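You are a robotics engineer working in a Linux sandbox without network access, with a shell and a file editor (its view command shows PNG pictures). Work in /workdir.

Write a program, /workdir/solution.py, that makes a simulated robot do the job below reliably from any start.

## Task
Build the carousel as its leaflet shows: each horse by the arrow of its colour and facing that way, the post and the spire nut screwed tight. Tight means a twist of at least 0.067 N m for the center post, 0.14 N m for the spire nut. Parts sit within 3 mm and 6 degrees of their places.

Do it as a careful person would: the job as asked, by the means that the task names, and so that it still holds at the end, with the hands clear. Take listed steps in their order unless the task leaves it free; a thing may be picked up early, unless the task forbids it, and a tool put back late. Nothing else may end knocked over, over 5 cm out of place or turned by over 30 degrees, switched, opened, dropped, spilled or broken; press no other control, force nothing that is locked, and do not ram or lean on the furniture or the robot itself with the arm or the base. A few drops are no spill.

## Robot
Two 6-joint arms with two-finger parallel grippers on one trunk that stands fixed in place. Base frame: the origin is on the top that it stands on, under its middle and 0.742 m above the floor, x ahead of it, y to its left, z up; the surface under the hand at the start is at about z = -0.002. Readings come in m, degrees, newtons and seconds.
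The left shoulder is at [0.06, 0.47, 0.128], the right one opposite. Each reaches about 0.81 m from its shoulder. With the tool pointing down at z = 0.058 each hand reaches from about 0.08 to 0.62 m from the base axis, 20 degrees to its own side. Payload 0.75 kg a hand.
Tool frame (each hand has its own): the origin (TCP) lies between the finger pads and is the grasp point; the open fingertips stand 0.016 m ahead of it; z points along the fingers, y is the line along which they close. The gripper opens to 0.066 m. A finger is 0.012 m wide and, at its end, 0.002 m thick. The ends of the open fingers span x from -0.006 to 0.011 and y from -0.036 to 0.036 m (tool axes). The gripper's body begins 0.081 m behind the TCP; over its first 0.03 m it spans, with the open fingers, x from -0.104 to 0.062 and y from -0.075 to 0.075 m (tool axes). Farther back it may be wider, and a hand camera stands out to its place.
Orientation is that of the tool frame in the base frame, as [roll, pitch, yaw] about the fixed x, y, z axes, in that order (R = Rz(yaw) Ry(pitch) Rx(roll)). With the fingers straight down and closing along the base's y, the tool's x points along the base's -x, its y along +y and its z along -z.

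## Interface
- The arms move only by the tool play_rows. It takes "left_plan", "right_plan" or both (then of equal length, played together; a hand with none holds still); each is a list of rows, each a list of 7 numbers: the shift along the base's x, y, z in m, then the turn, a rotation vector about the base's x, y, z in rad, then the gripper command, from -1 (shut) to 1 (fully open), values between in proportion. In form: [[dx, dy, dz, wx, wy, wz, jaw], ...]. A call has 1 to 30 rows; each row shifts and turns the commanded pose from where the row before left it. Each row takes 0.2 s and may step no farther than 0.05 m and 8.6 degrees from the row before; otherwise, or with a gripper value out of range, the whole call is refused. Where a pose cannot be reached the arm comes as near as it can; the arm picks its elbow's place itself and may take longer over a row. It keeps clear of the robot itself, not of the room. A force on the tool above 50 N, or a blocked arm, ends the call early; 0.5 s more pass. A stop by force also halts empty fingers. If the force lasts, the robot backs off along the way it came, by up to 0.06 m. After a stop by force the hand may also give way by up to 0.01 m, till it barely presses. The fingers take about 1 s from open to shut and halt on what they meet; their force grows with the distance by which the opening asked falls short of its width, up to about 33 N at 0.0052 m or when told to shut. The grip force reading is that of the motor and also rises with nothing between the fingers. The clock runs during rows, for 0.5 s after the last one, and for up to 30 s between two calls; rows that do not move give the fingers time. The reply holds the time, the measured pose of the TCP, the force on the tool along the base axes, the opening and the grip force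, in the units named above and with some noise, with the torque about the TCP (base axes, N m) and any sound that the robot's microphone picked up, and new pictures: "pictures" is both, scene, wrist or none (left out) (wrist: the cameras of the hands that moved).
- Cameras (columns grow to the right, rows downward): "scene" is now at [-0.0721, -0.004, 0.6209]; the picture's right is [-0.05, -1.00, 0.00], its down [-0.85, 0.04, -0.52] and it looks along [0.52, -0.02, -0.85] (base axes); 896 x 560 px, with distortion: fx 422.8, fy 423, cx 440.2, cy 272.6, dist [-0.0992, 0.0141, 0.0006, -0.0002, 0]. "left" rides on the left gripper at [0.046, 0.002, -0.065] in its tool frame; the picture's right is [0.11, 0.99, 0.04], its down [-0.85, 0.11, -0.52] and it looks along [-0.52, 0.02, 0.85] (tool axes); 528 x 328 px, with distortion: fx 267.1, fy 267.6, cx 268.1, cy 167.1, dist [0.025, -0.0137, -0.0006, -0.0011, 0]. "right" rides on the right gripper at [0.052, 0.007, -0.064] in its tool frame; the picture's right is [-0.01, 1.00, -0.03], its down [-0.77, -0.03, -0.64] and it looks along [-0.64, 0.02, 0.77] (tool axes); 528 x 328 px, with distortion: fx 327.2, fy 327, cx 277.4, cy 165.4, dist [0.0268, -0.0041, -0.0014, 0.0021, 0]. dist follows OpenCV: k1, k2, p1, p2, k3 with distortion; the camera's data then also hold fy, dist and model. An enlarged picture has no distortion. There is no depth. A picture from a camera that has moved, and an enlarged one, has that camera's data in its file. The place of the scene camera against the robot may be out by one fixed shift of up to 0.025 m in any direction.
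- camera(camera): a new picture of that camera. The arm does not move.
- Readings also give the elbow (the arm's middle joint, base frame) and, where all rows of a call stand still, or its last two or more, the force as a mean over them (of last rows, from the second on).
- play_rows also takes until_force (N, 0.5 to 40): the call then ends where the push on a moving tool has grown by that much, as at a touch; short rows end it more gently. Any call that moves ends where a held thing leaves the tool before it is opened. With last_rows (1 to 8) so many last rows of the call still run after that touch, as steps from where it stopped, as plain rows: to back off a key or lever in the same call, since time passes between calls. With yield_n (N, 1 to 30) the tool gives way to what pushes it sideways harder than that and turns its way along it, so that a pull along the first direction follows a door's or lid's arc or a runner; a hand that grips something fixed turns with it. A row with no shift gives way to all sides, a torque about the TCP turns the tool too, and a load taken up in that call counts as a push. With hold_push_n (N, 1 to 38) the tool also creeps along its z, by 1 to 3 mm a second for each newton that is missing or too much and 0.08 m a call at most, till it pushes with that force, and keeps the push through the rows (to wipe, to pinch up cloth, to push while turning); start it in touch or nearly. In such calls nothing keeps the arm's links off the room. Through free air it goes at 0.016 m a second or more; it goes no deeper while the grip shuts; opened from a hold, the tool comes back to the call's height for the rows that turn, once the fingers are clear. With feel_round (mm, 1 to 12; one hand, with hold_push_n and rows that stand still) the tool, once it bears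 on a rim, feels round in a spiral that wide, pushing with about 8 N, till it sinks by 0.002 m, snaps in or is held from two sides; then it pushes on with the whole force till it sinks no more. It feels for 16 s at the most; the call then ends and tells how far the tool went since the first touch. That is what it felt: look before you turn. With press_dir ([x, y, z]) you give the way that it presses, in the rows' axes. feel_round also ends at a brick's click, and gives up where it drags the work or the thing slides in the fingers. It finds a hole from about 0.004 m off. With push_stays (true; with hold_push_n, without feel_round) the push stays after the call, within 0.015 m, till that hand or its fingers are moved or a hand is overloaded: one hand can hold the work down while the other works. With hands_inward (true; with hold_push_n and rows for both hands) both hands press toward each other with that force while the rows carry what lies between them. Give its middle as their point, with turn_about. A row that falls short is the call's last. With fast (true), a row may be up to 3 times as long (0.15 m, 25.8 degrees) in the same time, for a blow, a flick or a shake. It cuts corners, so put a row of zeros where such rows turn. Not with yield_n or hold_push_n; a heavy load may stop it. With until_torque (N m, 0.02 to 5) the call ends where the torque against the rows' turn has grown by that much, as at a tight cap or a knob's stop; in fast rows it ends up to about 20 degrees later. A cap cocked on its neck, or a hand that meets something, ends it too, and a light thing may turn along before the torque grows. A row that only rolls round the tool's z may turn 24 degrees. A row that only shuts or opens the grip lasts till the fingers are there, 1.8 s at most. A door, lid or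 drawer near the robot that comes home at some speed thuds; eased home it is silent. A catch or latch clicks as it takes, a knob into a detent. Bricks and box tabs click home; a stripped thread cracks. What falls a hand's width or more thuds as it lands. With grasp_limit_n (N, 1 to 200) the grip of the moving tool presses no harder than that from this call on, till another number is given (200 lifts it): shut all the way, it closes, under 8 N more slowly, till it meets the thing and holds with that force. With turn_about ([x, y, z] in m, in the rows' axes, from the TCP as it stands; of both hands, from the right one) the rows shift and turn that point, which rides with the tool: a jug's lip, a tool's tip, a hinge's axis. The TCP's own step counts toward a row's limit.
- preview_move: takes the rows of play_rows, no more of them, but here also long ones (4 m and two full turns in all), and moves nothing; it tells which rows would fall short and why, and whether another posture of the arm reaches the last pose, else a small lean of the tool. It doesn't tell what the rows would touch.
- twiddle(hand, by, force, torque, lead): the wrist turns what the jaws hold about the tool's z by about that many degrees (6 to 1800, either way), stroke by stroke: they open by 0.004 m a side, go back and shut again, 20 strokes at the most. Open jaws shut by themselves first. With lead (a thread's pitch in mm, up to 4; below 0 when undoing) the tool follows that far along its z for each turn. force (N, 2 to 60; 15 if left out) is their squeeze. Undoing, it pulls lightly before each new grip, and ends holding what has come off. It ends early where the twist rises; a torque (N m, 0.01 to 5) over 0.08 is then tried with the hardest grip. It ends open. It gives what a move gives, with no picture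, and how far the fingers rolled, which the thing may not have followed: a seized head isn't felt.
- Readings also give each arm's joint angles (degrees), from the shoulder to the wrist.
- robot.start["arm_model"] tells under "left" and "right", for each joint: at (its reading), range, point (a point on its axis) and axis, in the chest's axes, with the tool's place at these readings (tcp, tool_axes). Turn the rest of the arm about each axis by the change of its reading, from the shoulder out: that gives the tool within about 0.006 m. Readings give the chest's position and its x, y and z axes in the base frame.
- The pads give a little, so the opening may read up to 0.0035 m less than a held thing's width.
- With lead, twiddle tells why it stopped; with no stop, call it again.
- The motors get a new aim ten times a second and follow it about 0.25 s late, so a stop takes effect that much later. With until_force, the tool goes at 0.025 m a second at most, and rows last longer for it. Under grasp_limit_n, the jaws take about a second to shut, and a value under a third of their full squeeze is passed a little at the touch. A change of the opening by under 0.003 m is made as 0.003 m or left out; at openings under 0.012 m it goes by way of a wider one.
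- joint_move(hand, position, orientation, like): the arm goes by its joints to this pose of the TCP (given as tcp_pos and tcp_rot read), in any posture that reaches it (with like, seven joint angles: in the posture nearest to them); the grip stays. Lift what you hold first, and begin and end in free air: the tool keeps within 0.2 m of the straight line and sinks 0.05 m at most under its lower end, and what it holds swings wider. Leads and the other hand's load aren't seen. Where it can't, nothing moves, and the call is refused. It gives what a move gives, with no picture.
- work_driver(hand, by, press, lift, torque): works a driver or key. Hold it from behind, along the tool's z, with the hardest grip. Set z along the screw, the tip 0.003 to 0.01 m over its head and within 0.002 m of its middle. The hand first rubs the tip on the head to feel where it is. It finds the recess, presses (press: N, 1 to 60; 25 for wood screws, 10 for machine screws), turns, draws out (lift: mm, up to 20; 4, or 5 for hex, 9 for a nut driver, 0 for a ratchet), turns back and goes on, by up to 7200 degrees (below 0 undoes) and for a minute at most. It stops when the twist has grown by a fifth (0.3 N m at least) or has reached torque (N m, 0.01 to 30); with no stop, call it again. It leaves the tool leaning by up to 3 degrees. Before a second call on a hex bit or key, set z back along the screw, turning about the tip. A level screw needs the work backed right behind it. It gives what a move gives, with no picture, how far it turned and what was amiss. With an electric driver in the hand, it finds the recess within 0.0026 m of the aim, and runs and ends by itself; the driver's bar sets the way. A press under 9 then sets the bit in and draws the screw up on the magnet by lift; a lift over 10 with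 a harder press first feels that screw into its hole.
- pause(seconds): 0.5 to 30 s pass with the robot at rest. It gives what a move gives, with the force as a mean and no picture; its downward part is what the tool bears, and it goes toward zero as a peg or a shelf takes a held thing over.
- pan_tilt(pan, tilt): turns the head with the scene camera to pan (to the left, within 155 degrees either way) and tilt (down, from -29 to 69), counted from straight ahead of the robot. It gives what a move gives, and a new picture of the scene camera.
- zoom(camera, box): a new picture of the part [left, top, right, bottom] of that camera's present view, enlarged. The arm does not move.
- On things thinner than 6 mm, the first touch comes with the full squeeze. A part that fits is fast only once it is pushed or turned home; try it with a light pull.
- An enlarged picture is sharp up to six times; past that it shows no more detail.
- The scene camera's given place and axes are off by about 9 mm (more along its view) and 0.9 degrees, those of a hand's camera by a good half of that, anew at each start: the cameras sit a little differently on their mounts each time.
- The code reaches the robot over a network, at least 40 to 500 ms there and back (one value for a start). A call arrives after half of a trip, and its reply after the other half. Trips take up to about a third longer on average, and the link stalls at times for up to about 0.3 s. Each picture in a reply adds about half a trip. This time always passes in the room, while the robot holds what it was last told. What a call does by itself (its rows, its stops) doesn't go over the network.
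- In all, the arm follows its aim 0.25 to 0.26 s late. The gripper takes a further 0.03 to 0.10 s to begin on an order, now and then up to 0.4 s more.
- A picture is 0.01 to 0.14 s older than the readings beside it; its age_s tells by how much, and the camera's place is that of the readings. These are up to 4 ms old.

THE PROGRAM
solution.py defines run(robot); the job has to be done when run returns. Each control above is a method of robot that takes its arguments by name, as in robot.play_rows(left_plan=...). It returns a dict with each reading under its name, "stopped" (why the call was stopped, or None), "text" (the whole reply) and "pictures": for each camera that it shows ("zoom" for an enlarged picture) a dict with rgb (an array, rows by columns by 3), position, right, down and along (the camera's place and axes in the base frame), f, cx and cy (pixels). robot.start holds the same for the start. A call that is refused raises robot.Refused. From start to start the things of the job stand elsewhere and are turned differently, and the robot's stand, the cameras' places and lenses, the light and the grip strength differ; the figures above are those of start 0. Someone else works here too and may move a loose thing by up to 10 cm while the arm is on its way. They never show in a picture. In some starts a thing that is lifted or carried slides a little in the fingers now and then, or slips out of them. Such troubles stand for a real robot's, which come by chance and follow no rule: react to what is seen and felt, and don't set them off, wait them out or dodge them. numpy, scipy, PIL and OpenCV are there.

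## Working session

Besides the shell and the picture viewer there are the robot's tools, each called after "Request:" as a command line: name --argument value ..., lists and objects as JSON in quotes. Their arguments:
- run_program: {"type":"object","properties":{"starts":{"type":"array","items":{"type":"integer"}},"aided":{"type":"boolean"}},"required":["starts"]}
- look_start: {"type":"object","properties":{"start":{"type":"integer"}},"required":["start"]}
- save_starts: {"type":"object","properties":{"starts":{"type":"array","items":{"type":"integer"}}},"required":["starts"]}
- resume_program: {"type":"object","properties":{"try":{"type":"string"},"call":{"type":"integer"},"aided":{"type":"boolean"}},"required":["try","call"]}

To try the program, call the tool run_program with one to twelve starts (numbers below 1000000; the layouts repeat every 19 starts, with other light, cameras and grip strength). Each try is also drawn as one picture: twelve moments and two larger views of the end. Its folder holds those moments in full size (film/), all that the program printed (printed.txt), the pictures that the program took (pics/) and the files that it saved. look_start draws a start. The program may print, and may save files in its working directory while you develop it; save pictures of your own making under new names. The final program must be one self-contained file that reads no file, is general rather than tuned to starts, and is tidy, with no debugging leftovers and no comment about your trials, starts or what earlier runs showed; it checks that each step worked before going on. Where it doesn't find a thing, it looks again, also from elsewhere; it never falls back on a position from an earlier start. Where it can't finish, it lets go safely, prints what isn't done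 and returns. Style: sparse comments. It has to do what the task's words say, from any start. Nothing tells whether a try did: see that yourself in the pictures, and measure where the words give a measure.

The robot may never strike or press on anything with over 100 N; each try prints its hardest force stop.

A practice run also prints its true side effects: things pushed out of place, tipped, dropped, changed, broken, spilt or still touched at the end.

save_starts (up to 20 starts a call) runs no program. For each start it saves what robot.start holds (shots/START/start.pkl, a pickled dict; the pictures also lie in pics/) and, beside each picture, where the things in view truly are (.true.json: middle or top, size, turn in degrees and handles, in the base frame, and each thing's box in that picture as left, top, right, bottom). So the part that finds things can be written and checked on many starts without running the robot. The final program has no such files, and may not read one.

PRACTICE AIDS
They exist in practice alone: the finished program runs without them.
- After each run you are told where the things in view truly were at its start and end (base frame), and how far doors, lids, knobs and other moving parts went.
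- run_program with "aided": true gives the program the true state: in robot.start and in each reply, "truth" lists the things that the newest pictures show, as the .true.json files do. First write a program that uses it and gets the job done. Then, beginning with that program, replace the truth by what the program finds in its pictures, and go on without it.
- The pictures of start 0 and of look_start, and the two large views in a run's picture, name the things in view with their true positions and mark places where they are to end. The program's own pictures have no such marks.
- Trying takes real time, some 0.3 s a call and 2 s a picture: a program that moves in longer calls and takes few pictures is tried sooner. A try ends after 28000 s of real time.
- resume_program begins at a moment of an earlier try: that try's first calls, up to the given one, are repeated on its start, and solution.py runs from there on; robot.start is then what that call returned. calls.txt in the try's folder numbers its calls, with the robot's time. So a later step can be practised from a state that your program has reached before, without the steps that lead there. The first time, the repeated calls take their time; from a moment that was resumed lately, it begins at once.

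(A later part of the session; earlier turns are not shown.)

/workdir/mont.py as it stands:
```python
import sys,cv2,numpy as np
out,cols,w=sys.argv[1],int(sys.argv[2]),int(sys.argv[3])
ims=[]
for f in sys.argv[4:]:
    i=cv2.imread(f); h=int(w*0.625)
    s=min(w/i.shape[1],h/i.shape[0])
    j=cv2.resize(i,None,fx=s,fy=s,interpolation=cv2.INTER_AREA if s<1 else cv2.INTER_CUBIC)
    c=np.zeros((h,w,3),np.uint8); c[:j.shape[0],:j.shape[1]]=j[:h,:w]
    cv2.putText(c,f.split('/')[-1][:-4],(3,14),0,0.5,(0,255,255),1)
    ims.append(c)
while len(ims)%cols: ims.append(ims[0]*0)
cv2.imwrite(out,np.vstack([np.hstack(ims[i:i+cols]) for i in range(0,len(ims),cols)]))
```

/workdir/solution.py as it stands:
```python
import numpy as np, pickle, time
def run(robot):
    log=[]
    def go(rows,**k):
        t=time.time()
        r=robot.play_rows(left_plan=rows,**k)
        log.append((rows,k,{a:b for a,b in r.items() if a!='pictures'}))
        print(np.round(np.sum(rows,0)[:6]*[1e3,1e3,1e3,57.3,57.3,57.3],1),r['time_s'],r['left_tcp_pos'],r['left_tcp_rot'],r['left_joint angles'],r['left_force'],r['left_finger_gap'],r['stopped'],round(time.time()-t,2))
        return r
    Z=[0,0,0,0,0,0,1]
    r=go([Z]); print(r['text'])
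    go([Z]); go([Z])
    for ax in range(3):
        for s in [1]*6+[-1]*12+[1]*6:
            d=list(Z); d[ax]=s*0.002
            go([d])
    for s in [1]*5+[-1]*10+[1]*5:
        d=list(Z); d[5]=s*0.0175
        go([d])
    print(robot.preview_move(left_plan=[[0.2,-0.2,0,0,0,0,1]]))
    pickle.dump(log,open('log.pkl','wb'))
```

```bash
cd /workdir; mkdir -p src; cat > src/a_geom.py <<'E'
import itertools

import cv2
import numpy as np
from scipy import ndimage
from scipy.optimize import least_squares, linear_sum_assignment
from scipy.spatial.transform import Rotation

DEG = np.pi / 180
MM = 1e-3
X, Y, Z = np.eye(3)


# ---------------------------------------------------------------- geometry

def unit(v):
    v = np.asarray(v, float)
    return v / np.maximum(np.linalg.norm(v, axis=-1, keepdims=True), 1e-12)


def norm(v):
    return np.linalg.norm(v, axis=-1)


def wrap(a):
    return (a + np.pi) % (2 * np.pi) - np.pi


def rot(v):
    return cv2.Rodrigues(np.asarray(v, float))[0]


def rotvec(R):
    return Rotation.from_matrix(R).as_rotvec()


def rz(a):
    c, s = np.cos(a), np.sin(a)
    return np.array([[c, -s, 0], [s, c, 0], [0, 0, 1.]])


def ry(a):
    c, s = np.cos(a), np.sin(a)
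    return np.array([[c, 0, s], [0, 1., 0], [-s, 0, c]])


def heading(a):
    return np.array([np.cos(a), np.sin(a), 0.])


def pose(R=None, p=(0, 0, 0)):
    T = np.eye(4)
    if R is not None:
        T[:3, :3] = R
    T[:3, 3] = p
    return T


def inv(T):
    return pose(T[:3, :3].T, -T[:3, :3].T @ T[:3, 3])


def apply(T, P):
    return np.asarray(P, float) @ T[:3, :3].T + T[:3, 3]


def shifted(T, d):
    return pose(T[:3, :3], T[:3, 3] + d)


def nudged(T, x):
    """T shifted by x[:3] and turned about its own origin by x[3:6]."""
    return pose(rot(x[3:6]) @ T[:3, :3], T[:3, 3] + x[:3])


def offset(A, B):
    """The nudge that takes A to B."""
    return np.r_[B[:3, 3] - A[:3, 3], rotvec(B[:3, :3] @ A[:3, :3].T)]


def turned(T, v, about):
    R = rot(v)
    return pose(R, about - R @ about) @ T


def swing(a, b):
    """The shortest turn, as a rotation vector, from direction a to direction b."""
    c = np.cross(a, b)
    return unit(c) * np.arctan2(norm(c), np.dot(a, b))


def yaw_of(T):
    return np.arctan2(T[1, 0], T[0, 0])


def tilt_of(T):
    return np.arccos(np.clip(T[2, 2], -1, 1))


# ---------------------------------------------------------------- kinematics

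class Kinematics:
    """A six-joint arm with a spherical wrist, measured from the robot's own arm model."""
    JOINTS = [0, 1, 3, 4, 5, 6]

    def __init__(self, start, side):
        model = start["arm_model"][side]
        points = np.array(model["point"]) + [0, 0, round(start["chest position"][2], 3)]
        mirror = np.sign(model["axis"][0][2])
        self.signs = np.array([mirror, 1, 1, mirror, 1, mirror])
        self.limits = np.array(model["range"])[self.JOINTS] * DEG
        self.shoulder = points[1]
        upper = points[3] - points[1]
        self.upper = norm(upper)
        self.bend = np.arccos(upper[2] / self.upper) * np.sign(upper @ (points[5] - points[1])
                                                               - upper[2] * (points[5] - points[1])[2])
        self.bend -= model["at"][1] * DEG
        self.fore = norm(points[5] - points[3])
        self.hand = norm(np.subtract(model["tcp"], model["point"][5]))

    def chain(self, q):
        """Elbow, wrist and tool pose."""
        R = rz(q[0])
        elbow = self.shoulder + R @ ry(q[1] + self.bend)[:, 2] * self.upper
        R = R @ ry(q[1] + q[2])
        wrist = elbow + R[:, 2] * self.fore
        R = R @ rz(q[3]) @ ry(q[4]) @ rz(q[5])
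        return elbow, wrist, pose(R, wrist + R[:, 2] * self.hand)

    def fk(self, q):
        return self.chain(q)[2]

    def ik(self, T, near=None, margin=4 * DEG):
        """Joint angles for a tool pose, or None. The wrist bends the way it does in near."""
        w = T[:3, 3] - T[:3, 2] * self.hand - self.shoulder
        d = norm(w)
        c = (d * d - self.upper ** 2 - self.fore ** 2) / (2 * self.upper * self.fore)
        if not -1 < c < np.cos(8 * DEG + 2 * margin):
            return None
        fold = np.arccos(c)
        lean = np.arccos(w[2] / d) - np.arctan2(self.fore * np.sin(fold), self.upper + self.fore * c)
        q0, q1, q2 = np.arctan2(w[1], w[0]), lean - self.bend, fold + self.bend
        M = (rz(q0) @ ry(q1 + q2)).T @ T[:3, :3]
        f = -1 if near is not None and near[4] < 0 else 1
        q = np.array([q0, q1, q2, np.arctan2(f * M[1, 2], f * M[0, 2]), f * np.arccos(np.clip(M[2, 2], -1, 1)),
                      np.arctan2(f * M[2, 1], -f * M[2, 0])])
        if np.any(q < self.limits[:, 0] + margin) or np.any(q > self.limits[:, 1] - margin):
            return None
        return q

    def joints(self, reply, side):
        """Joint angles from a reply, refined by its finer readings of the tool and the elbow."""
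        q0 = np.array(reply[side + "_joint angles"])[self.JOINTS] * DEG * self.signs
        R = Rotation.from_euler("xyz", reply[side + "_tcp_rot"], degrees=True).as_matrix()
        T = pose(R, reply[side + "_tcp_pos"])

        def misfit(q):
            elbow, _, tool = self.chain(q)
            d = offset(T, tool)
            return np.r_[(q - q0) / (.03 * DEG), d[:3] / 5e-5, d[3:] / (.03 * DEG),
                         (elbow - reply[side + "_elbow"]) / 5e-5]

        r = misfit(q0)
        J = np.array([(misfit(q0 + 1e-5 * e) - r) / 1e-5 for e in np.eye(6)]).T
        return q0 - np.linalg.lstsq(J, r, rcond=None)[0]
E
cat > t1.py <<'E'
exec(open('src/a_geom.py').read())
import pickle
np.set_printoptions(precision=2,suppress=True,linewidth=200)
s=pickle.load(open('shots/0/start.pkl','rb'))
K=Kinematics(s,'left'); print(K.upper,K.bend/DEG,K.fore,K.hand)
K2=Kinematics(s,'right'); print(K2.upper,K2.bend/DEG,K2.fore,K2.hand)
log=pickle.load(open('runs/003_start0/log.pkl','rb'))
q=K.joints(s,'left'); C=K.fk(q)
for i,(rows,k,r) in enumerate(log[:52]):
    for w in rows: C=nudged(C,np.array(w[:6],float))
    q=K.joints(r,'left'); qc=K.ik(C)
    if i%1==0: print(i,q/DEG,(qc-q)/DEG,(K.fk(q)[:3,3]-r['left_tcp_pos'])*1e3 if i%10==0 else '')
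E
python3 t1.py
```

```text
0.3059120461832126 11.2215358249979 0.299975965703921 0.19982227103103398
0.30588288608550823 11.221265343333506 0.2999627476871087 0.19971214284564678
0 [-51.03  12.91  72.18  -0.07  95.69 -50.97] [-0.01 -0.    0.    0.03  0.1  -0.  ] [ 0.06  0.07 -0.01]
1 [-51.03  12.91  72.18  -0.07  95.69 -50.97] [-0.01 -0.    0.    0.03  0.1  -0.  ] 
2 [-51.03  12.91  72.18  -0.07  95.69 -50.97] [-0.01 -0.    0.    0.03  0.1  -0.  ] 
3 [-51.03  12.91  72.18  -0.07  95.69 -50.97] [ 0.2   0.27 -0.38  0.03  0.21  0.21] 
4 [-50.88  12.89  72.17  -0.03  95.75 -50.84] [ 0.26  0.55 -0.76 -0.    0.27  0.29] 
5 [-50.72  12.89  71.95   0.04  95.7  -50.66] [ 0.31  0.83 -0.93 -0.07  0.43  0.31] 
6 [-50.44  13.07  71.33   0.02  95.95 -50.42] [ 0.24  0.92 -0.71 -0.04  0.3   0.28] 
7 [-50.27  13.6   70.8    0.06  96.2  -50.23] [ 0.28  0.68 -0.58 -0.09  0.18  0.3 ] 
8 [-49.96  13.81  70.33   0.02  96.43 -49.98] [ 0.17  0.75 -0.51 -0.04  0.07  0.25] 
9 [-49.96  13.99  70.11   0.    96.56 -49.98] [-0.04  0.29  0.11 -0.02 -0.18  0.05] 
10 [-49.99  13.99  70.12  -0.02  96.55 -49.99] [-0.21  0.01  0.5  -0.   -0.3  -0.14] [ 0.08 -0.01 -0.06]
11 [-50.31  13.92  70.7    0.02  96.4  -50.2 ] [-0.1  -0.2   0.32 -0.05 -0.27 -0.14] 
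12 [-50.38  13.92  71.18  -0.01  96.17 -50.29] [-0.24 -0.47  0.23 -0.02 -0.16 -0.26] 
13 [-50.77  13.91  71.46   0.11  96.1  -50.63] [-0.05 -0.74  0.33 -0.14 -0.2  -0.13] 
14 [-50.88  13.93  71.99   0.02  95.9  -50.73] [-0.15 -1.03  0.19 -0.06 -0.11 -0.23] 
15 [-51.09  13.92  72.2   -0.    95.87 -50.99] [-0.15 -1.28  0.35 -0.04 -0.2  -0.19] 
16 [-51.36  13.5   72.74   0.    95.78 -51.22] [-0.1  -1.13  0.2  -0.05 -0.21 -0.17] 
17 [-51.53  13.4   72.9    0.03  95.64 -51.41] [-0.14 -1.29  0.4  -0.08 -0.19 -0.2 ] 
18 [-51.73  13.06  73.22  -0.02  95.74 -51.61] [-0.15 -1.21  0.45 -0.04 -0.39 -0.21] 
19 [-52.01  12.88  73.5   -0.06  95.6  -51.9 ] [-0.09 -1.29  0.53  0.   -0.35 -0.14] 
20 [-52.17  12.68  73.82   0.01  95.54 -52.02] [-0.15 -1.34  0.57 -0.07 -0.39 -0.23] [ 0.05 -0.03 -0.06]
21 [-52.17  12.67  73.82   0.01  95.53 -52.02] [ 0.07 -1.08  0.21 -0.06 -0.29 -0.01] 
22 [-52.13  12.67  73.83   0.01  95.54 -52.01] [ 0.25 -0.82 -0.16 -0.06 -0.19  0.19] 
23 [-51.88  12.56  73.77   0.01  95.37 -51.88] [ 0.21 -0.45 -0.47 -0.06  0.09  0.28] 
24 [-51.67  12.64  73.41   0.    95.49 -51.63] [ 0.21 -0.27 -0.48 -0.05  0.07  0.24] 
25 [-51.44  12.64  73.2    0.09  95.46 -51.41] [ 0.19 -0.01 -0.64 -0.13  0.22  0.23] 
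26 [-51.26  12.57  72.81  -0.01  95.52 -51.23] [ 0.23  0.34 -0.63 -0.03  0.27  0.26] 
27 [-51.02  12.63  72.7   -0.05  95.64 -51.01] [ 0.16 -0.05 -0.05  0.01  0.01  0.21] 
28 [-50.96  12.63  72.7   -0.01  95.63 -50.93] [ 0.27 -0.38  0.41 -0.02 -0.12  0.3 ] 
29 [-50.79  12.62  72.94   0.04  95.63 -50.84] [ 0.27 -0.7   0.63 -0.07 -0.25  0.39] 
30 [-50.43  12.59  73.4   -0.01  95.6  -50.51] [ 0.09 -1.    0.62 -0.01 -0.35  0.23] [ 0.03  0.07 -0.  ]
31 [-50.29  12.58  74.02  -0.02  95.43 -50.34] [ 0.12 -1.31  0.45 -0.   -0.3   0.24] 
32 [-50.2   12.36  74.32   0.06  95.27 -50.14] [ 0.21 -1.4   0.59 -0.08 -0.27  0.22] 
33 [-50.14  12.34  74.29   0.06  95.29 -50.16] [-0.03 -1.07  0.18 -0.09 -0.17  0.06] 
34 [-50.19  12.34  74.3    0.06  95.3  -50.14] [-0.15 -0.75 -0.27 -0.09 -0.05 -0.14] 
35 [-50.35  12.33  74.09  -0.02  95.34 -50.22] [-0.16 -0.41 -0.52 -0.02  0.04 -0.23] 
36 [-50.68  12.27  73.8   -0.01  95.25 -50.53] [-0.01 -0.03 -0.69 -0.02  0.26 -0.09] 
37 [-50.88  12.35  73.08   0.07  95.63 -50.74] [ 0.02  0.23 -0.43 -0.1   0.02 -0.06] 
38 [-50.95  12.35  72.5    0.04  95.79 -50.82] [-0.09  0.56 -0.32 -0.08 -0.   -0.15] 
39 [-51.07  12.4   72.44   0.    95.75 -50.93] [-0.13  0.84 -0.74 -0.04  0.17 -0.2 ] 
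40 [-51.23  12.85  71.75   0.03  95.88 -51.11] [-0.15  0.72 -0.52 -0.07  0.19 -0.2 ] [-0.09  0.06  0.08]
41 [-51.41  13.18  71.32  -0.01  96.2  -51.31] [-0.12  0.73 -0.58 -0.04  0.01 -0.17] 
42 [-51.55  13.52  70.86  -0.05  96.2  -51.43] [-0.15  0.74 -0.61  0.    0.16 -0.21] 
43 [-51.8   13.86  70.39  -0.    96.35 -51.65] [-0.06  0.73 -0.63 -0.05  0.16 -0.15] 
44 [-51.93  14.33  69.73   0.03  96.53 -51.81] [-0.11  0.61 -0.47 -0.09  0.14 -0.16] 
45 [-51.94  14.32  69.72   0.02  96.54 -51.82] [ 0.08  0.27  0.04 -0.07 -0.03  0.02] 
46 [-51.93  14.32  69.73   0.03  96.54 -51.81] [ 0.23 -0.07  0.52 -0.08 -0.17  0.17] 
47 [-51.71  14.39  70.3    0.02  96.42 -51.7 ] [ 0.17 -0.48  0.44 -0.07 -0.21  0.23] 
48 [-51.59  14.32  71.02  -0.04  96.14 -51.59] [ 0.22 -0.75  0.21  0.   -0.08  0.29] 
49 [-51.49  14.31  71.26  -0.    96.12 -51.49] [ 0.29 -1.07  0.45 -0.04 -0.19  0.35] 
50 [-51.36  14.3   71.68   0.05  96.01 -51.32] [ 0.32 -1.4   0.5  -0.09 -0.23  0.35] [-0.02 -0.03 -0.02]
51 [-51.32  14.3   71.75   0.04  96.08 -51.3 ] [ 0.29 -1.35 -0.01 -0.08  0.11  0.33] 
```

```bash
cd /workdir; cat > src/b_view.py <<'E'


# ---------------------------------------------------------------- pictures

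class View:
    """A picture with its lens and the pose T of its camera (x right, y down, z along)."""

    def __init__(self, picture):
        self.rgb = np.ascontiguousarray(picture["rgb"])
        self.size = np.array(self.rgb.shape[1::-1])
        self.f = np.array([picture["f"], picture.get("fy", picture["f"])])
        self.c = np.array([picture["cx"], picture["cy"]]) - .5
        self.dist = np.array(picture.get("dist", np.zeros(5)), float)
        u, _, vt = np.linalg.svd(np.column_stack([picture[k] for k in ("right", "down", "along")]))
        self.told = pose(u @ vt, picture["position"])
        self.T = self.told

    @property
    def eye(self):
        return self.T[:3, 3]

    def project(self, P, T=None):
        P = apply(inv(self.T if T is None else T), P)
        xy = P[..., :2] / np.maximum(P[..., 2:], 1e-3)
        if self.dist.any():
            k1, k2, p1, p2, k3 = self.dist
            x, y = xy[..., 0], xy[..., 1]
            r = np.minimum(x * x + y * y, 2.5)
            g = 1 + r * (k1 + r * (k2 + r * k3))
            xy = np.stack([x * g + 2 * p1 * x * y + p2 * (r + 2 * x * x),
                           y * g + 2 * p2 * x * y + p1 * (r + 2 * y * y)], -1)
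        return xy * self.f + self.c

    def rays(self, px):
        px = np.asarray(px, float)
        xy = ((px - self.c) / self.f).reshape(-1, 1, 2)
        if self.dist.any():
            xy = cv2.undistortPointsIter(xy, np.eye(3), self.dist, None, None, (3, 30, 1e-7))
        return unit(np.c_[xy[:, 0], np.ones(len(xy))] @ self.T[:3, :3].T).reshape(px.shape[:-1] + (3,))

    def on_level(self, px, z):
        d = self.rays(px)
        return self.eye + d * ((z - self.eye[2]) / np.minimum(d[..., 2], -1e-3))[..., None]

    def inside(self, px, margin=0):
        return np.all((px >= margin) & (px <= self.size - 1 - margin), -1)

    def sample(self, px, image=None):
        image = self.rgb if image is None else image
        px = np.asarray(px, np.float32)
        flat = px.reshape(-1, 2)
        grid = np.resize(flat, (-(-len(flat) // 256), 256, 2))
        out = cv2.remap(image, grid, None, cv2.INTER_LINEAR, borderMode=cv2.BORDER_REPLICATE)
        return out.reshape(-1, *image.shape[2:])[:len(flat)].reshape(px.shape[:-1] + image.shape[2:]).astype(np.float32)
E
cat > src/x_simple.py <<'E'

import pickle
np.set_printoptions(precision=2,suppress=True,linewidth=200)
LOG=[]
class SArm:
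    def __init__(s,robot,side):
        s.robot,s.side=robot,side; s.K=Kinematics(robot.start,side)
        s.q=s.K.joints(robot.start,side); s.qc=s.q.copy(); s.C=s.K.fk(s.q); s.jaw=1.
        s.mount=inv(s.C)@View(robot.start['pictures'][side]).T
    def play(s,poses,**k):
        rows=[]
        for T in poses:
            d=offset(s.C,T); n=int(max(norm(d[:3])/.045,norm(d[3:])/(8*DEG)))+1
            rows+=[list(map(float,d/n))+[s.jaw]]*n; s.C=T
            q=s.K.ik(T,s.qc,0)
            if q is not None: s.qc=q
        for i in range(0,len(rows),30):
            r=s.robot.play_rows(**{s.side+'_plan':rows[i:i+30]},**k)
            if r['stopped']: print('STOP',r['stopped'])
        s.q=s.K.joints(r,s.side); s.r=r
        return r
    def goto(s,T,**k):
        q=s.K.ik(T)
        if q is None: print('unreachable'); return None
        n=int(np.abs(q-s.qc).max()/(7*DEG))+1
        return s.play([s.K.fk(s.qc+(q-s.qc)*t) for t in list(np.linspace(0,1,n+1)[1:])+[1,1]],**k)
    def look(s,P,az,el,d):
        a=-(heading(az)*np.cos(el)+Z*np.sin(el)); r=unit(np.cross(Z,a))
        return s.goto(pose(np.column_stack([r,np.cross(a,r),a]),np.array(P)-a*d)@inv(s.mount))
def shot(robot,cam,box=None,tag=None):
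    r=robot.camera(camera=cam) if box is None else robot.zoom(camera=cam,box=box)
    LOG.append((tag,cam,box,r)); return r
def down(p,yaw=0): return pose(rz(yaw)@ry(np.pi),p)
E
cat > e.py <<'E'
def run(robot):
    L,R=SArm(robot,'left'),SArm(robot,'right')
    R.goto(down([.3,-.42,.25]))
    v=View(robot.start['pictures']['scene'])
    P=np.array([.16,.05,.27]); a=unit(P-v.eye); r=unit(np.cross(a,Z)); d=np.cross(a,r)
    for jaw,x in [(1,d),(-1,d),(-1,-a),(1,-a),(1,-d)]:
        L.jaw=jaw
        L.goto(pose(np.column_stack([x,np.cross(r,x),r]),P+r*.08))
        shot(robot,'scene',tag='grip')
    L.goto(down([.3,.42,.28]))
    for P,az,el,d in [([.19,.124,.06],-81,20,.2),([.19,.124,.06],-115,30,.2),([.336,.009,.05],-110,25,.24)]:
        R.look(P,az*DEG,el*DEG,d)
        shot(robot,'right',[0,0,528,328],tag='side'); shot(robot,'right',[100,55,450,275],tag='side')
    R.play([shifted(R.C,[0,0,.1])])
    R.goto(down([.3,-.42,.25]))
    shot(robot,'scene',[345,195,495,300],tag='base')
    pickle.dump(LOG,open('log.pkl','wb'))
E
cat src/a_geom.py src/b_view.py src/x_simple.py e.py > solution.py
```

```text
(no output)
```

Request:
run_program --starts '[0]' --aided true

```text
start 0: the program ran to its end; ended at 22 s after 19 calls; force stops 0; side effects: none; picture: runs/004_start0/film.png
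truly, at the start (base frame, m): carousel base middle [0.336, 0.009, 0.034], turned -102.0 degrees; white carousel horse middle [0.153, 0.357, 0.056], turned 9.0 degrees; blue carousel horse middle [0.183, 0.171, 0.056], turned 9.0 degrees; yellow carousel horse middle [0.161, 0.311, 0.056], turned 9.0 degrees; black carousel horse middle [0.19, 0.124, 0.056], turned 9.0 degrees; pink carousel horse middle [0.168, 0.264, 0.056], turned 9.0 degrees; green carousel horse middle [0.175, 0.217, 0.056], turned 9.0 degrees; mirror drum middle [0.35, 0.308, 0.051], turned -136.0 degrees; ceiling disc middle [0.325, -0.194, 0.015], turned -78.0 degrees; striped canopy middle [0.317, -0.417, 0.021], turned 33.0 degrees; canopy collar middle [0.494, -0.195, 0.004], turned 9.0 degrees; center post middle [0.289, 0.183, 0.093], turned 150.0 degrees; spire nut middle [0.469, -0.127, 0.009], turned 145.0 degrees; post holder middle [0.289, 0.183, 0.014], turned -92.0 degrees; horse holder middle [0.17, 0.24, 0.008], turned -81.0 degrees; carousel leaflet middle [0.632, -0.068, 0.127], turned -80.0 degrees
truly, at the end (base frame, m): carousel base middle [0.336, 0.009, 0.034], turned -102.0 degrees; white carousel horse middle [0.153, 0.357, 0.056], turned 9.0 degrees; blue carousel horse middle [0.183, 0.171, 0.056], turned 9.0 degrees; yellow carousel horse middle [0.161, 0.311, 0.056], turned 9.0 degrees; black carousel horse middle [0.19, 0.124, 0.056], turned 9.0 degrees; pink carousel horse middle [0.168, 0.264, 0.056], turned 9.0 degrees; green carousel horse middle [0.175, 0.217, 0.056], turned 9.0 degrees; mirror drum middle [0.35, 0.308, 0.051], turned -136.0 degrees; ceiling disc middle [0.325, -0.194, 0.015], turned -78.0 degrees; striped canopy middle [0.317, -0.417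, 0.021], turned 33.0 degrees; canopy collar middle [0.494, -0.195, 0.004], turned 9.0 degrees; center post middle [0.289, 0.183, 0.093], turned 150.0 degrees; spire nut middle [0.469, -0.127, 0.009], turned 145.0 degrees; horse holder middle [0.17, 0.24, 0.008], turned -81.0 degrees; post holder middle [0.289, 0.183, 0.014], turned -92.0 degrees
unreachable
unreachable
unreachable
unreachable
unreachable
```

```bash
cd /workdir; d=$(ls -d runs/* | tail -1); ls $d/pics/*.png; python3 mont.py v/a.png 3 600 $(ls $d/pics/*.png | tail -n +4)
```

```text
runs/004_start0/pics/000_left.png
runs/004_start0/pics/000_right.png
runs/004_start0/pics/000_scene.png
runs/004_start0/pics/002_scene.png
runs/004_start0/pics/003_scene.png
runs/004_start0/pics/004_scene.png
runs/004_start0/pics/005_scene.png
runs/004_start0/pics/006_scene.png
runs/004_start0/pics/010_zoom.png
runs/004_start0/pics/011_zoom.png
runs/004_start0/pics/013_zoom.png
runs/004_start0/pics/014_zoom.png
runs/004_start0/pics/017_zoom.png
runs/004_start0/pics/018_zoom.png
runs/004_start0/pics/021_zoom.png
```

View /workdir/v/a.png

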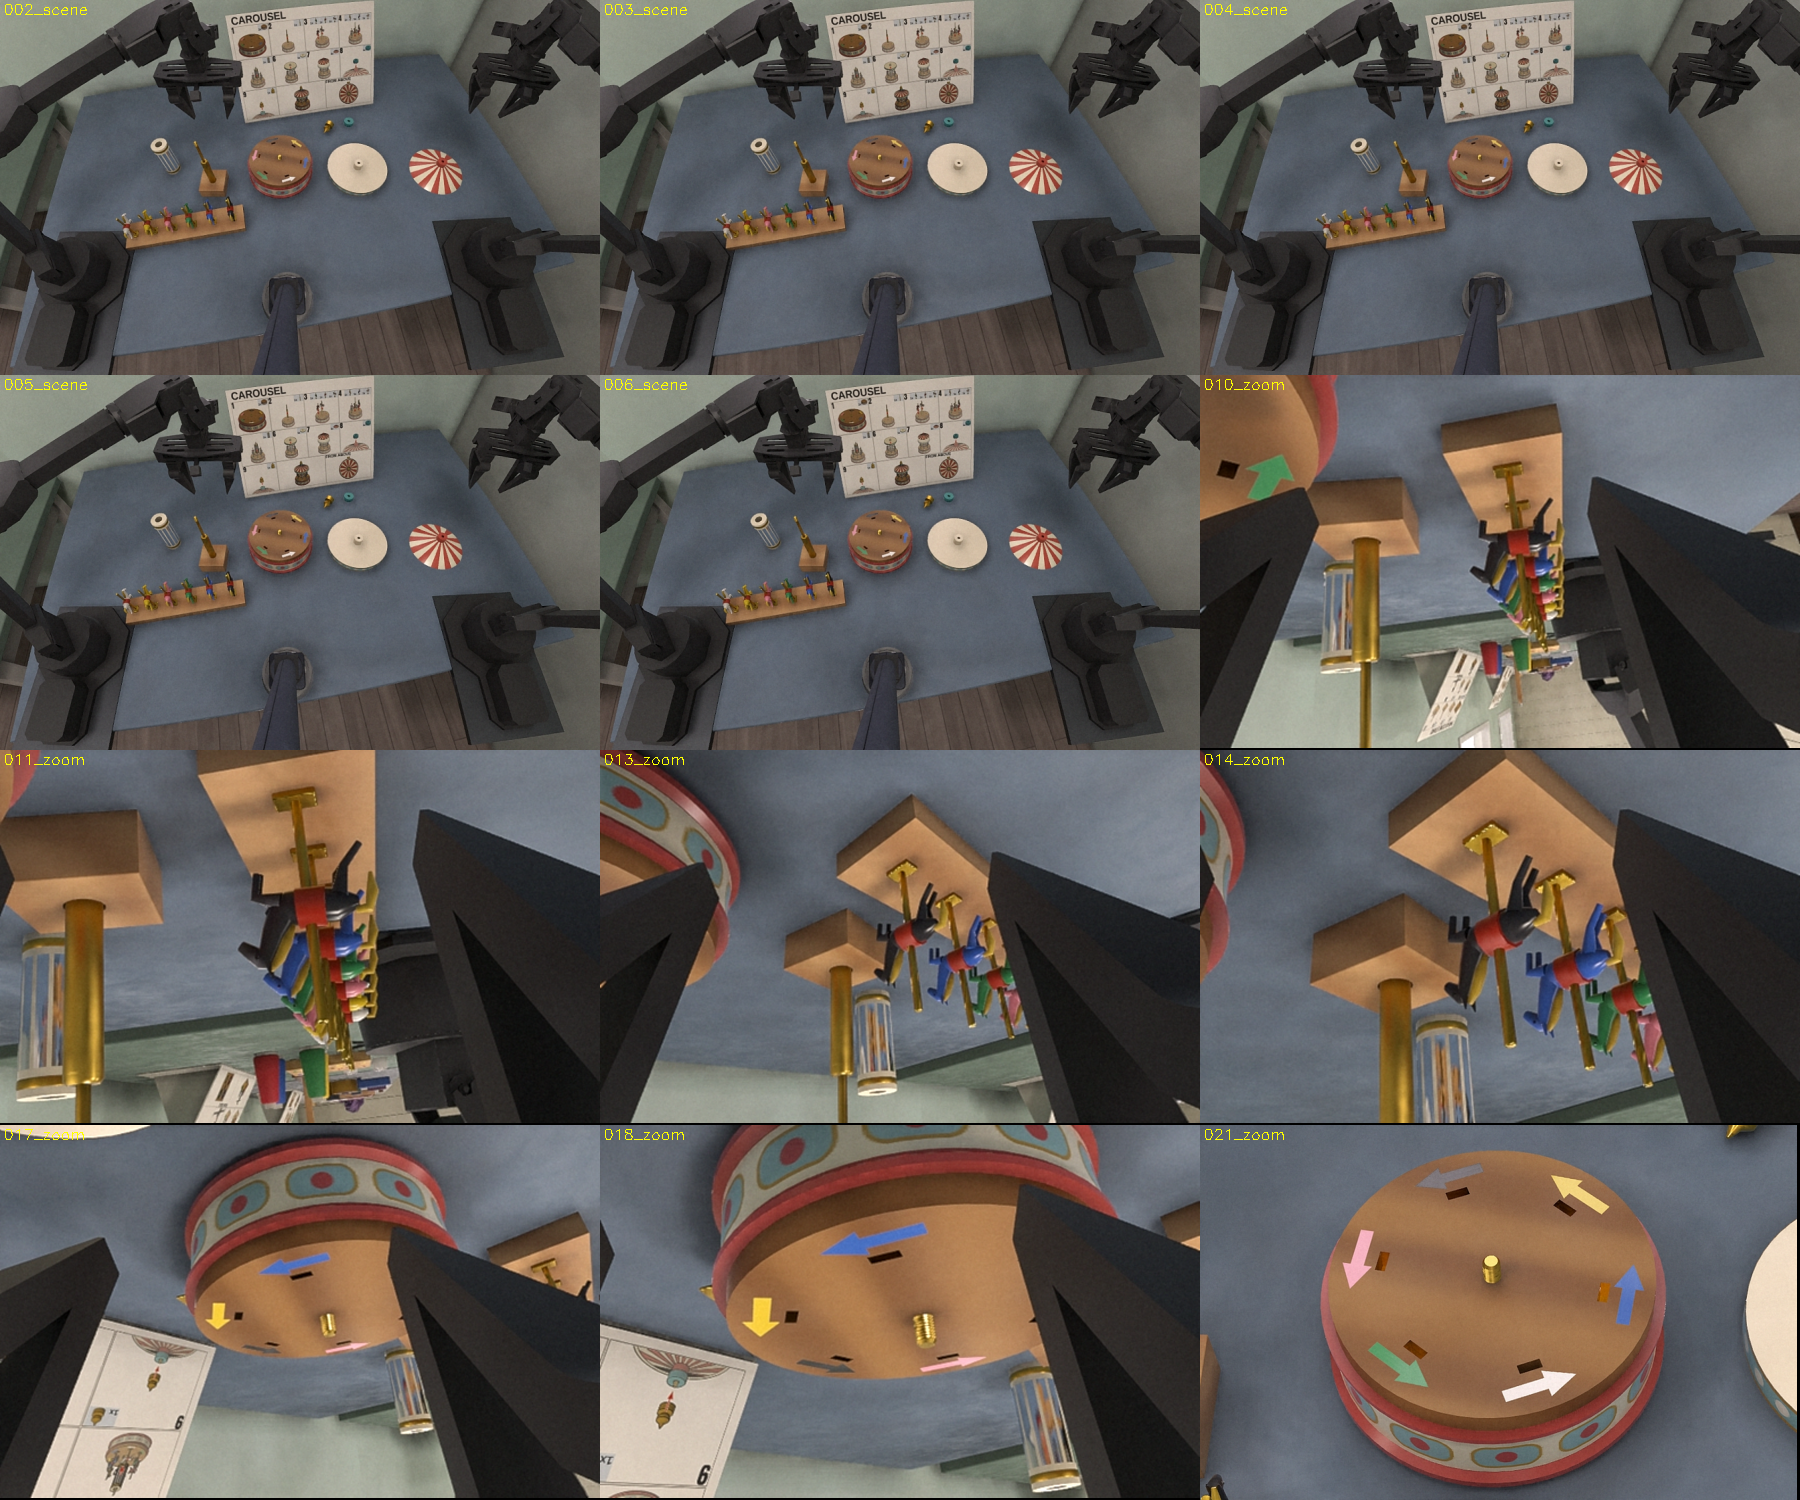

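```bash
cd /workdir; cat > dev.py <<'E'
import glob,pickle,json,sys,os,time
for _f in sorted(glob.glob('/workdir/src/[a-w]_*.py')): exec(compile(open(_f).read(),_f,'exec'))
np.set_printoptions(precision=2,suppress=True,linewidth=200)
def load(png):
    d=json.load(open(png[:-4]+'.json')); d['rgb']=cv2.imread(png)[:,:,::-1]; return View(d)
def save(n,rgb): cv2.imwrite(f'/workdir/v/{n}.png',np.clip(rgb,0,255).astype(np.uint8)[:,:,::-1] if rgb.ndim==3 else rgb)
def rundir(n=None):
    return sorted(glob.glob('/workdir/runs/*'))[-1] if n is None else glob.glob(f'/workdir/runs/{int(n):03d}_*')[0]
def ortho(v,o,ex,ey,xr,yr,k=5,grid=10):
    xs=np.arange(xr[0]*k,xr[1]*k)/k; ys=np.arange(yr[1]*k,yr[0]*k,-1)/k
    P=np.array(o)+MM*(xs[None,:,None]*ex+ys[:,None,None]*ey)
    im=v.sample(v.project(P)).astype(np.uint8).copy(); o=im.copy()
    for i,x in enumerate(xs):
        if x%grid==0: cv2.line(o,(i,0),(i,9999),(0,255,255)); cv2.putText(im,'%d'%x,(i+2,10),0,.35,(255,255,0))
    for i,y in enumerate(ys):
        if y%grid==0: cv2.line(o,(0,i),(9999,i),(0,255,255)); cv2.putText(im,'%d'%y,(0,i-2),0,.35,(255,255,0))
    return (im*.75+o*.25).astype(np.uint8)
def grid(ims,cols):
    h=max(i.shape[0] for i in ims); w=max(i.shape[1] for i in ims)
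    ims=[np.pad(i,((0,h-i.shape[0]),(0,w-i.shape[1]),(0,0))) for i in ims]
    while len(ims)%cols: ims.append(ims[0]*0)
    return np.vstack([np.hstack(ims[i:i+cols]) for i in range(0,len(ims),cols)])
E
cat > t.py <<'E'
from dev import *
v=load('runs/002_start12/pics/007_zoom.png')
# arrow tips by hand (montage scale 800/896*...)
k=563/500
tips=np.array([[189,141],[232,321],[441,399],[591,283],[529,109],[336,43]])*k
def f(x):
    T=nudged(pose(rz(22*DEG),[.294,-.13,.052]),np.r_[x[:6]])
    P=np.array([rz(i*60*DEG)@[.0650,.018,0] for i in range(6)])
    return (v.project(apply(T,P))-tips).ravel()
r=least_squares(f,np.zeros(6)); print(r.x*1e3,r.fun)
T=nudged(pose(rz(22*DEG),[.294,-.13,.052]),r.x)
ims=[ortho(v,T[:3,3],T[:3,:3]@heading(i*60*DEG),T[:3,:3]@heading((i*60+90)*DEG),(45,85),(-22,22),12,5) for i in range(6)]
save('a',grid(ims,3))
print(load('runs/004_start0/pics/011_zoom.png').size)
E
python3 t.py
```

```text
[-12.59 -26.77  -8.06 -11.06   5.37 526.72] [ 0.55  0.25 -0.34 -0.56  0.08  0.13  0.26  0.73 -0.36 -1.   -0.2   0.43]
[528 328]
```

View /workdir/v/a.png

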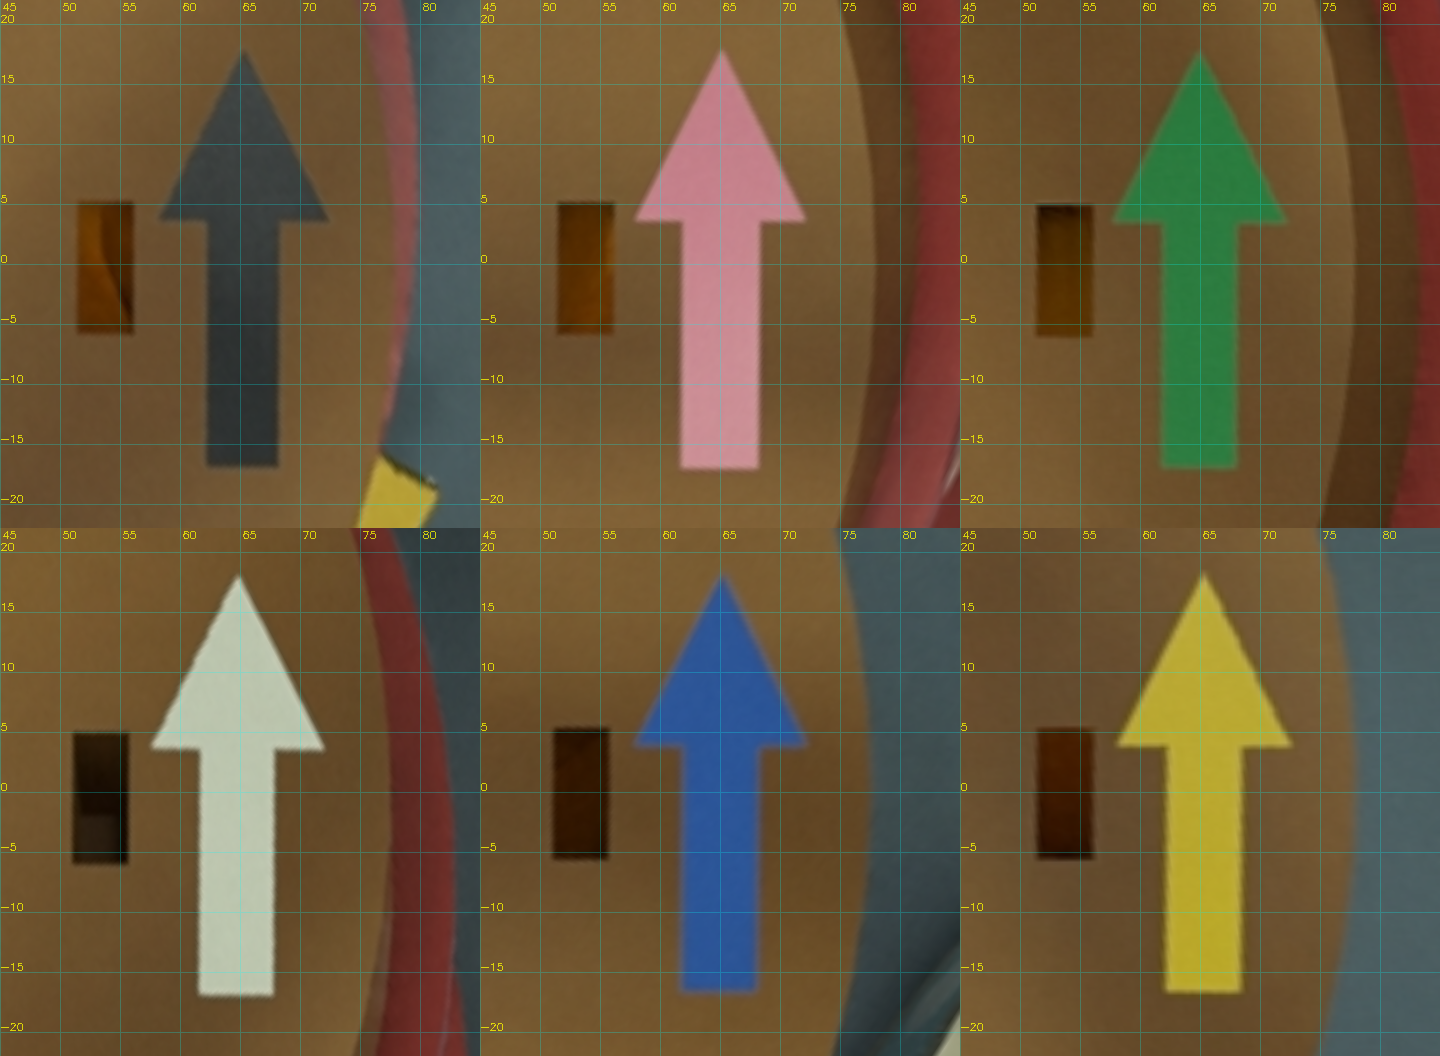

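```bash
cd /workdir; cat > e.py <<'E'
def run(robot):
    L,R=SArm(robot,'left'),SArm(robot,'right')
    rng=np.random.default_rng(1)
    B=np.array([t for t in robot.start['truth'] if t['name']=='carousel base'][0]['centre'])+[0,0,.023]
    LOG.append(('start',None,None,robot.start))
    for A,s in ((L,1),(R,-1)):
        A.play([shifted(A.C,[0,0,.06])]); A.goto(down([.3,.42*s,.3]))
    v=View(shot(robot,'scene',tag='scene')['pictures']['scene']); c=v.project(B)
    shot(robot,'scene',[int(c[0]-80),int(c[1]-55),int(c[0]+80),int(c[1]+65)],tag='base')
    for A,s in ((L,1),(R,-1)):
        Ts=[]
        while len(Ts)<24:
            az,el,d=rng.uniform(-np.pi,np.pi),rng.uniform(35,88)*DEG,rng.uniform(.22,.34)
            a=-(heading(az)*np.cos(el)+Z*np.sin(el)); r=rot(a*rng.uniform(-3.1,3.1))@unit(np.cross(Z,a))
            T=pose(np.column_stack([r,np.cross(a,r),a])@rot(-X*10*DEG),B-a*d)@inv(A.mount)
            q=A.K.ik(T)
            if q is None or T[2,3]<.23 or T[0,3]>.42 or T[0,3]<.12 or T[2,2]>-.45 or q[4]<25*DEG: continue
            Ts.append((q[5],T))
        for _,T in sorted(Ts,key=lambda t:t[0]):
            A.goto(T); shot(robot,A.side,tag=('cal',A.qc))
        if s==1:
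            P=np.array([.2,.1,.3]); a=unit(P-v.eye); r=unit(np.cross(a,Z)); d=np.cross(a,r)
            for jaw,ang in [(1,0),(-1,0),(-1,90),(1,90)]:
                z=unit(r+.6*d); x=rot(z*ang*DEG)@-a; L.jaw=jaw
                L.goto(pose(np.column_stack([x,np.cross(z,x),z]),P+z*.08)); c=v.project(P)
                shot(robot,'scene',[int(c[0]-220),max(0,int(c[1]-170)),int(c[0]+220),int(c[1]+130)],tag='grip')
        A.goto(down([.3,.42*s,.3]))
    pickle.dump(LOG,open('log.pkl','wb'))
E
cat src/a_geom.py src/b_view.py src/x_simple.py e.py > solution.py
```

```text
(no output)
```

Request:
run_program --starts '[0,16]' --aided true

```text
start 0: the program ran to its end; ended at 164 s after 114 calls; force stops 0; side effects: none; picture: runs/005_start0/film.png
truly, at the start (base frame, m): carousel base middle [0.336, 0.009, 0.034], turned -102.0 degrees; white carousel horse middle [0.153, 0.357, 0.056], turned 9.0 degrees; blue carousel horse middle [0.183, 0.171, 0.056], turned 9.0 degrees; yellow carousel horse middle [0.161, 0.311, 0.056], turned 9.0 degrees; black carousel horse middle [0.19, 0.124, 0.056], turned 9.0 degrees; pink carousel horse middle [0.168, 0.264, 0.056], turned 9.0 degrees; green carousel horse middle [0.175, 0.217, 0.056], turned 9.0 degrees; mirror drum middle [0.35, 0.308, 0.051], turned -136.0 degrees; ceiling disc middle [0.325, -0.194, 0.015], turned -78.0 degrees; striped canopy middle [0.317, -0.417, 0.021], turned 33.0 degrees; canopy collar middle [0.494, -0.195, 0.004], turned 9.0 degrees; center post middle [0.289, 0.183, 0.093], turned 150.0 degrees; spire nut middle [0.469, -0.127, 0.009], turned 145.0 degrees; post holder middle [0.289, 0.183, 0.014], turned -92.0 degrees; horse holder middle [0.17, 0.24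, 0.008], turned -81.0 degrees; carousel leaflet middle [0.632, -0.068, 0.127], turned -80.0 degrees
truly, at the end (base frame, m): carousel base middle [0.336, 0.009, 0.034], turned -102.0 degrees; white carousel horse middle [0.153, 0.357, 0.056], turned 9.0 degrees; blue carousel horse middle [0.183, 0.171, 0.056], turned 9.0 degrees; yellow carousel horse middle [0.161, 0.311, 0.056], turned 9.0 degrees; black carousel horse middle [0.19, 0.124, 0.056], turned 9.0 degrees; pink carousel horse middle [0.168, 0.264, 0.056], turned 9.0 degrees; green carousel horse middle [0.175, 0.217, 0.056], turned 9.0 degrees; mirror drum middle [0.35, 0.308, 0.051], turned -136.0 degrees; ceiling disc middle [0.325, -0.194, 0.015], turned -78.0 degrees; striped canopy middle [0.317, -0.417, 0.021], turned 33.0 degrees; canopy collar middle [0.494, -0.195, 0.004], turned 9.0 degrees; center post middle [0.289, 0.183, 0.093], turned 150.0 degrees; spire nut middle [0.469, -0.127, 0.009], turned 145.0 degrees; horse holder middle [0.17, 0.24, 0.008], turned -81.0 degrees; post holder middle [0.289, 0.183, 0.014], turned -92.0 degrees

start 16: the program ran to its end; ended at 206 s after 115 calls; force stops 0; side effects: none; picture: runs/005_start16/film.png
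truly, at the start (base frame, m): carousel base middle [0.177, -0.026, 0.023], turned -90.0 degrees; white carousel horse middle [0.169, 0.14, 0.043], turned 22.0 degrees; blue carousel horse middle [0.089, 0.337, 0.043], turned 21.0 degrees; yellow carousel horse middle [0.121, 0.259, 0.043], turned 22.0 degrees; black carousel horse middle [0.137, 0.219, 0.043], turned 22.0 degrees; pink carousel horse middle [0.105, 0.298, 0.043], turned 22.0 degrees; green carousel horse middle [0.153, 0.18, 0.043], turned 22.0 degrees; mirror drum middle [0.239, 0.283, 0.038], turned 92.0 degrees; ceiling disc middle [0.165, -0.228, 0.006], turned -81.0 degrees; striped canopy middle [0.38, -0.429, 0.01], turned 78.0 degrees; canopy collar middle [0.339, -0.166, -0.004], turned -131.0 degrees; center post middle [0.34, 0.109, 0.076], turned -116.0 degrees; spire nut middle [0.385, -0.083, 0.0], turned 49.0 degrees; post holder middle [0.34, 0.109, 0.004], turned -124.0 degrees; carousel leaflet middle [0.523, 0.141, 0.122], turned -72.0 degrees; horse holder middle [0.128, 0.238, -0.001], turned -68.0 degrees
truly, at the end (base frame, m): carousel base middle [0.177, -0.026, 0.023], turned -90.0 degrees; white carousel horse middle [0.169, 0.14, 0.043], turned 22.0 degrees; blue carousel horse middle [0.089, 0.337, 0.043], turned 21.0 degrees; yellow carousel horse middle [0.121, 0.259, 0.043], turned 22.0 degrees; black carousel horse middle [0.137, 0.219, 0.043], turned 22.0 degrees; pink carousel horse middle [0.105, 0.298, 0.043], turned 22.0 degrees; green carousel horse middle [0.153, 0.18, 0.043], turned 22.0 degrees; mirror drum middle [0.239, 0.283, 0.038], turned 92.0 degrees; ceiling disc middle [0.165, -0.228, 0.006], turned -81.0 degrees; striped canopy middle [0.38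, -0.429, 0.01], turned 78.0 degrees; canopy collar middle [0.339, -0.166, -0.004], turned -131.0 degrees; center post middle [0.34, 0.109, 0.076], turned -116.0 degrees; spire nut middle [0.385, -0.083, 0.0], turned 49.0 degrees; horse holder middle [0.128, 0.238, -0.001], turned -68.0 degrees; carousel leaflet middle [0.523, 0.141, 0.122], turned -72.0 degrees; post holder middle [0.34, 0.109, 0.004], turned -124.0 degrees
```

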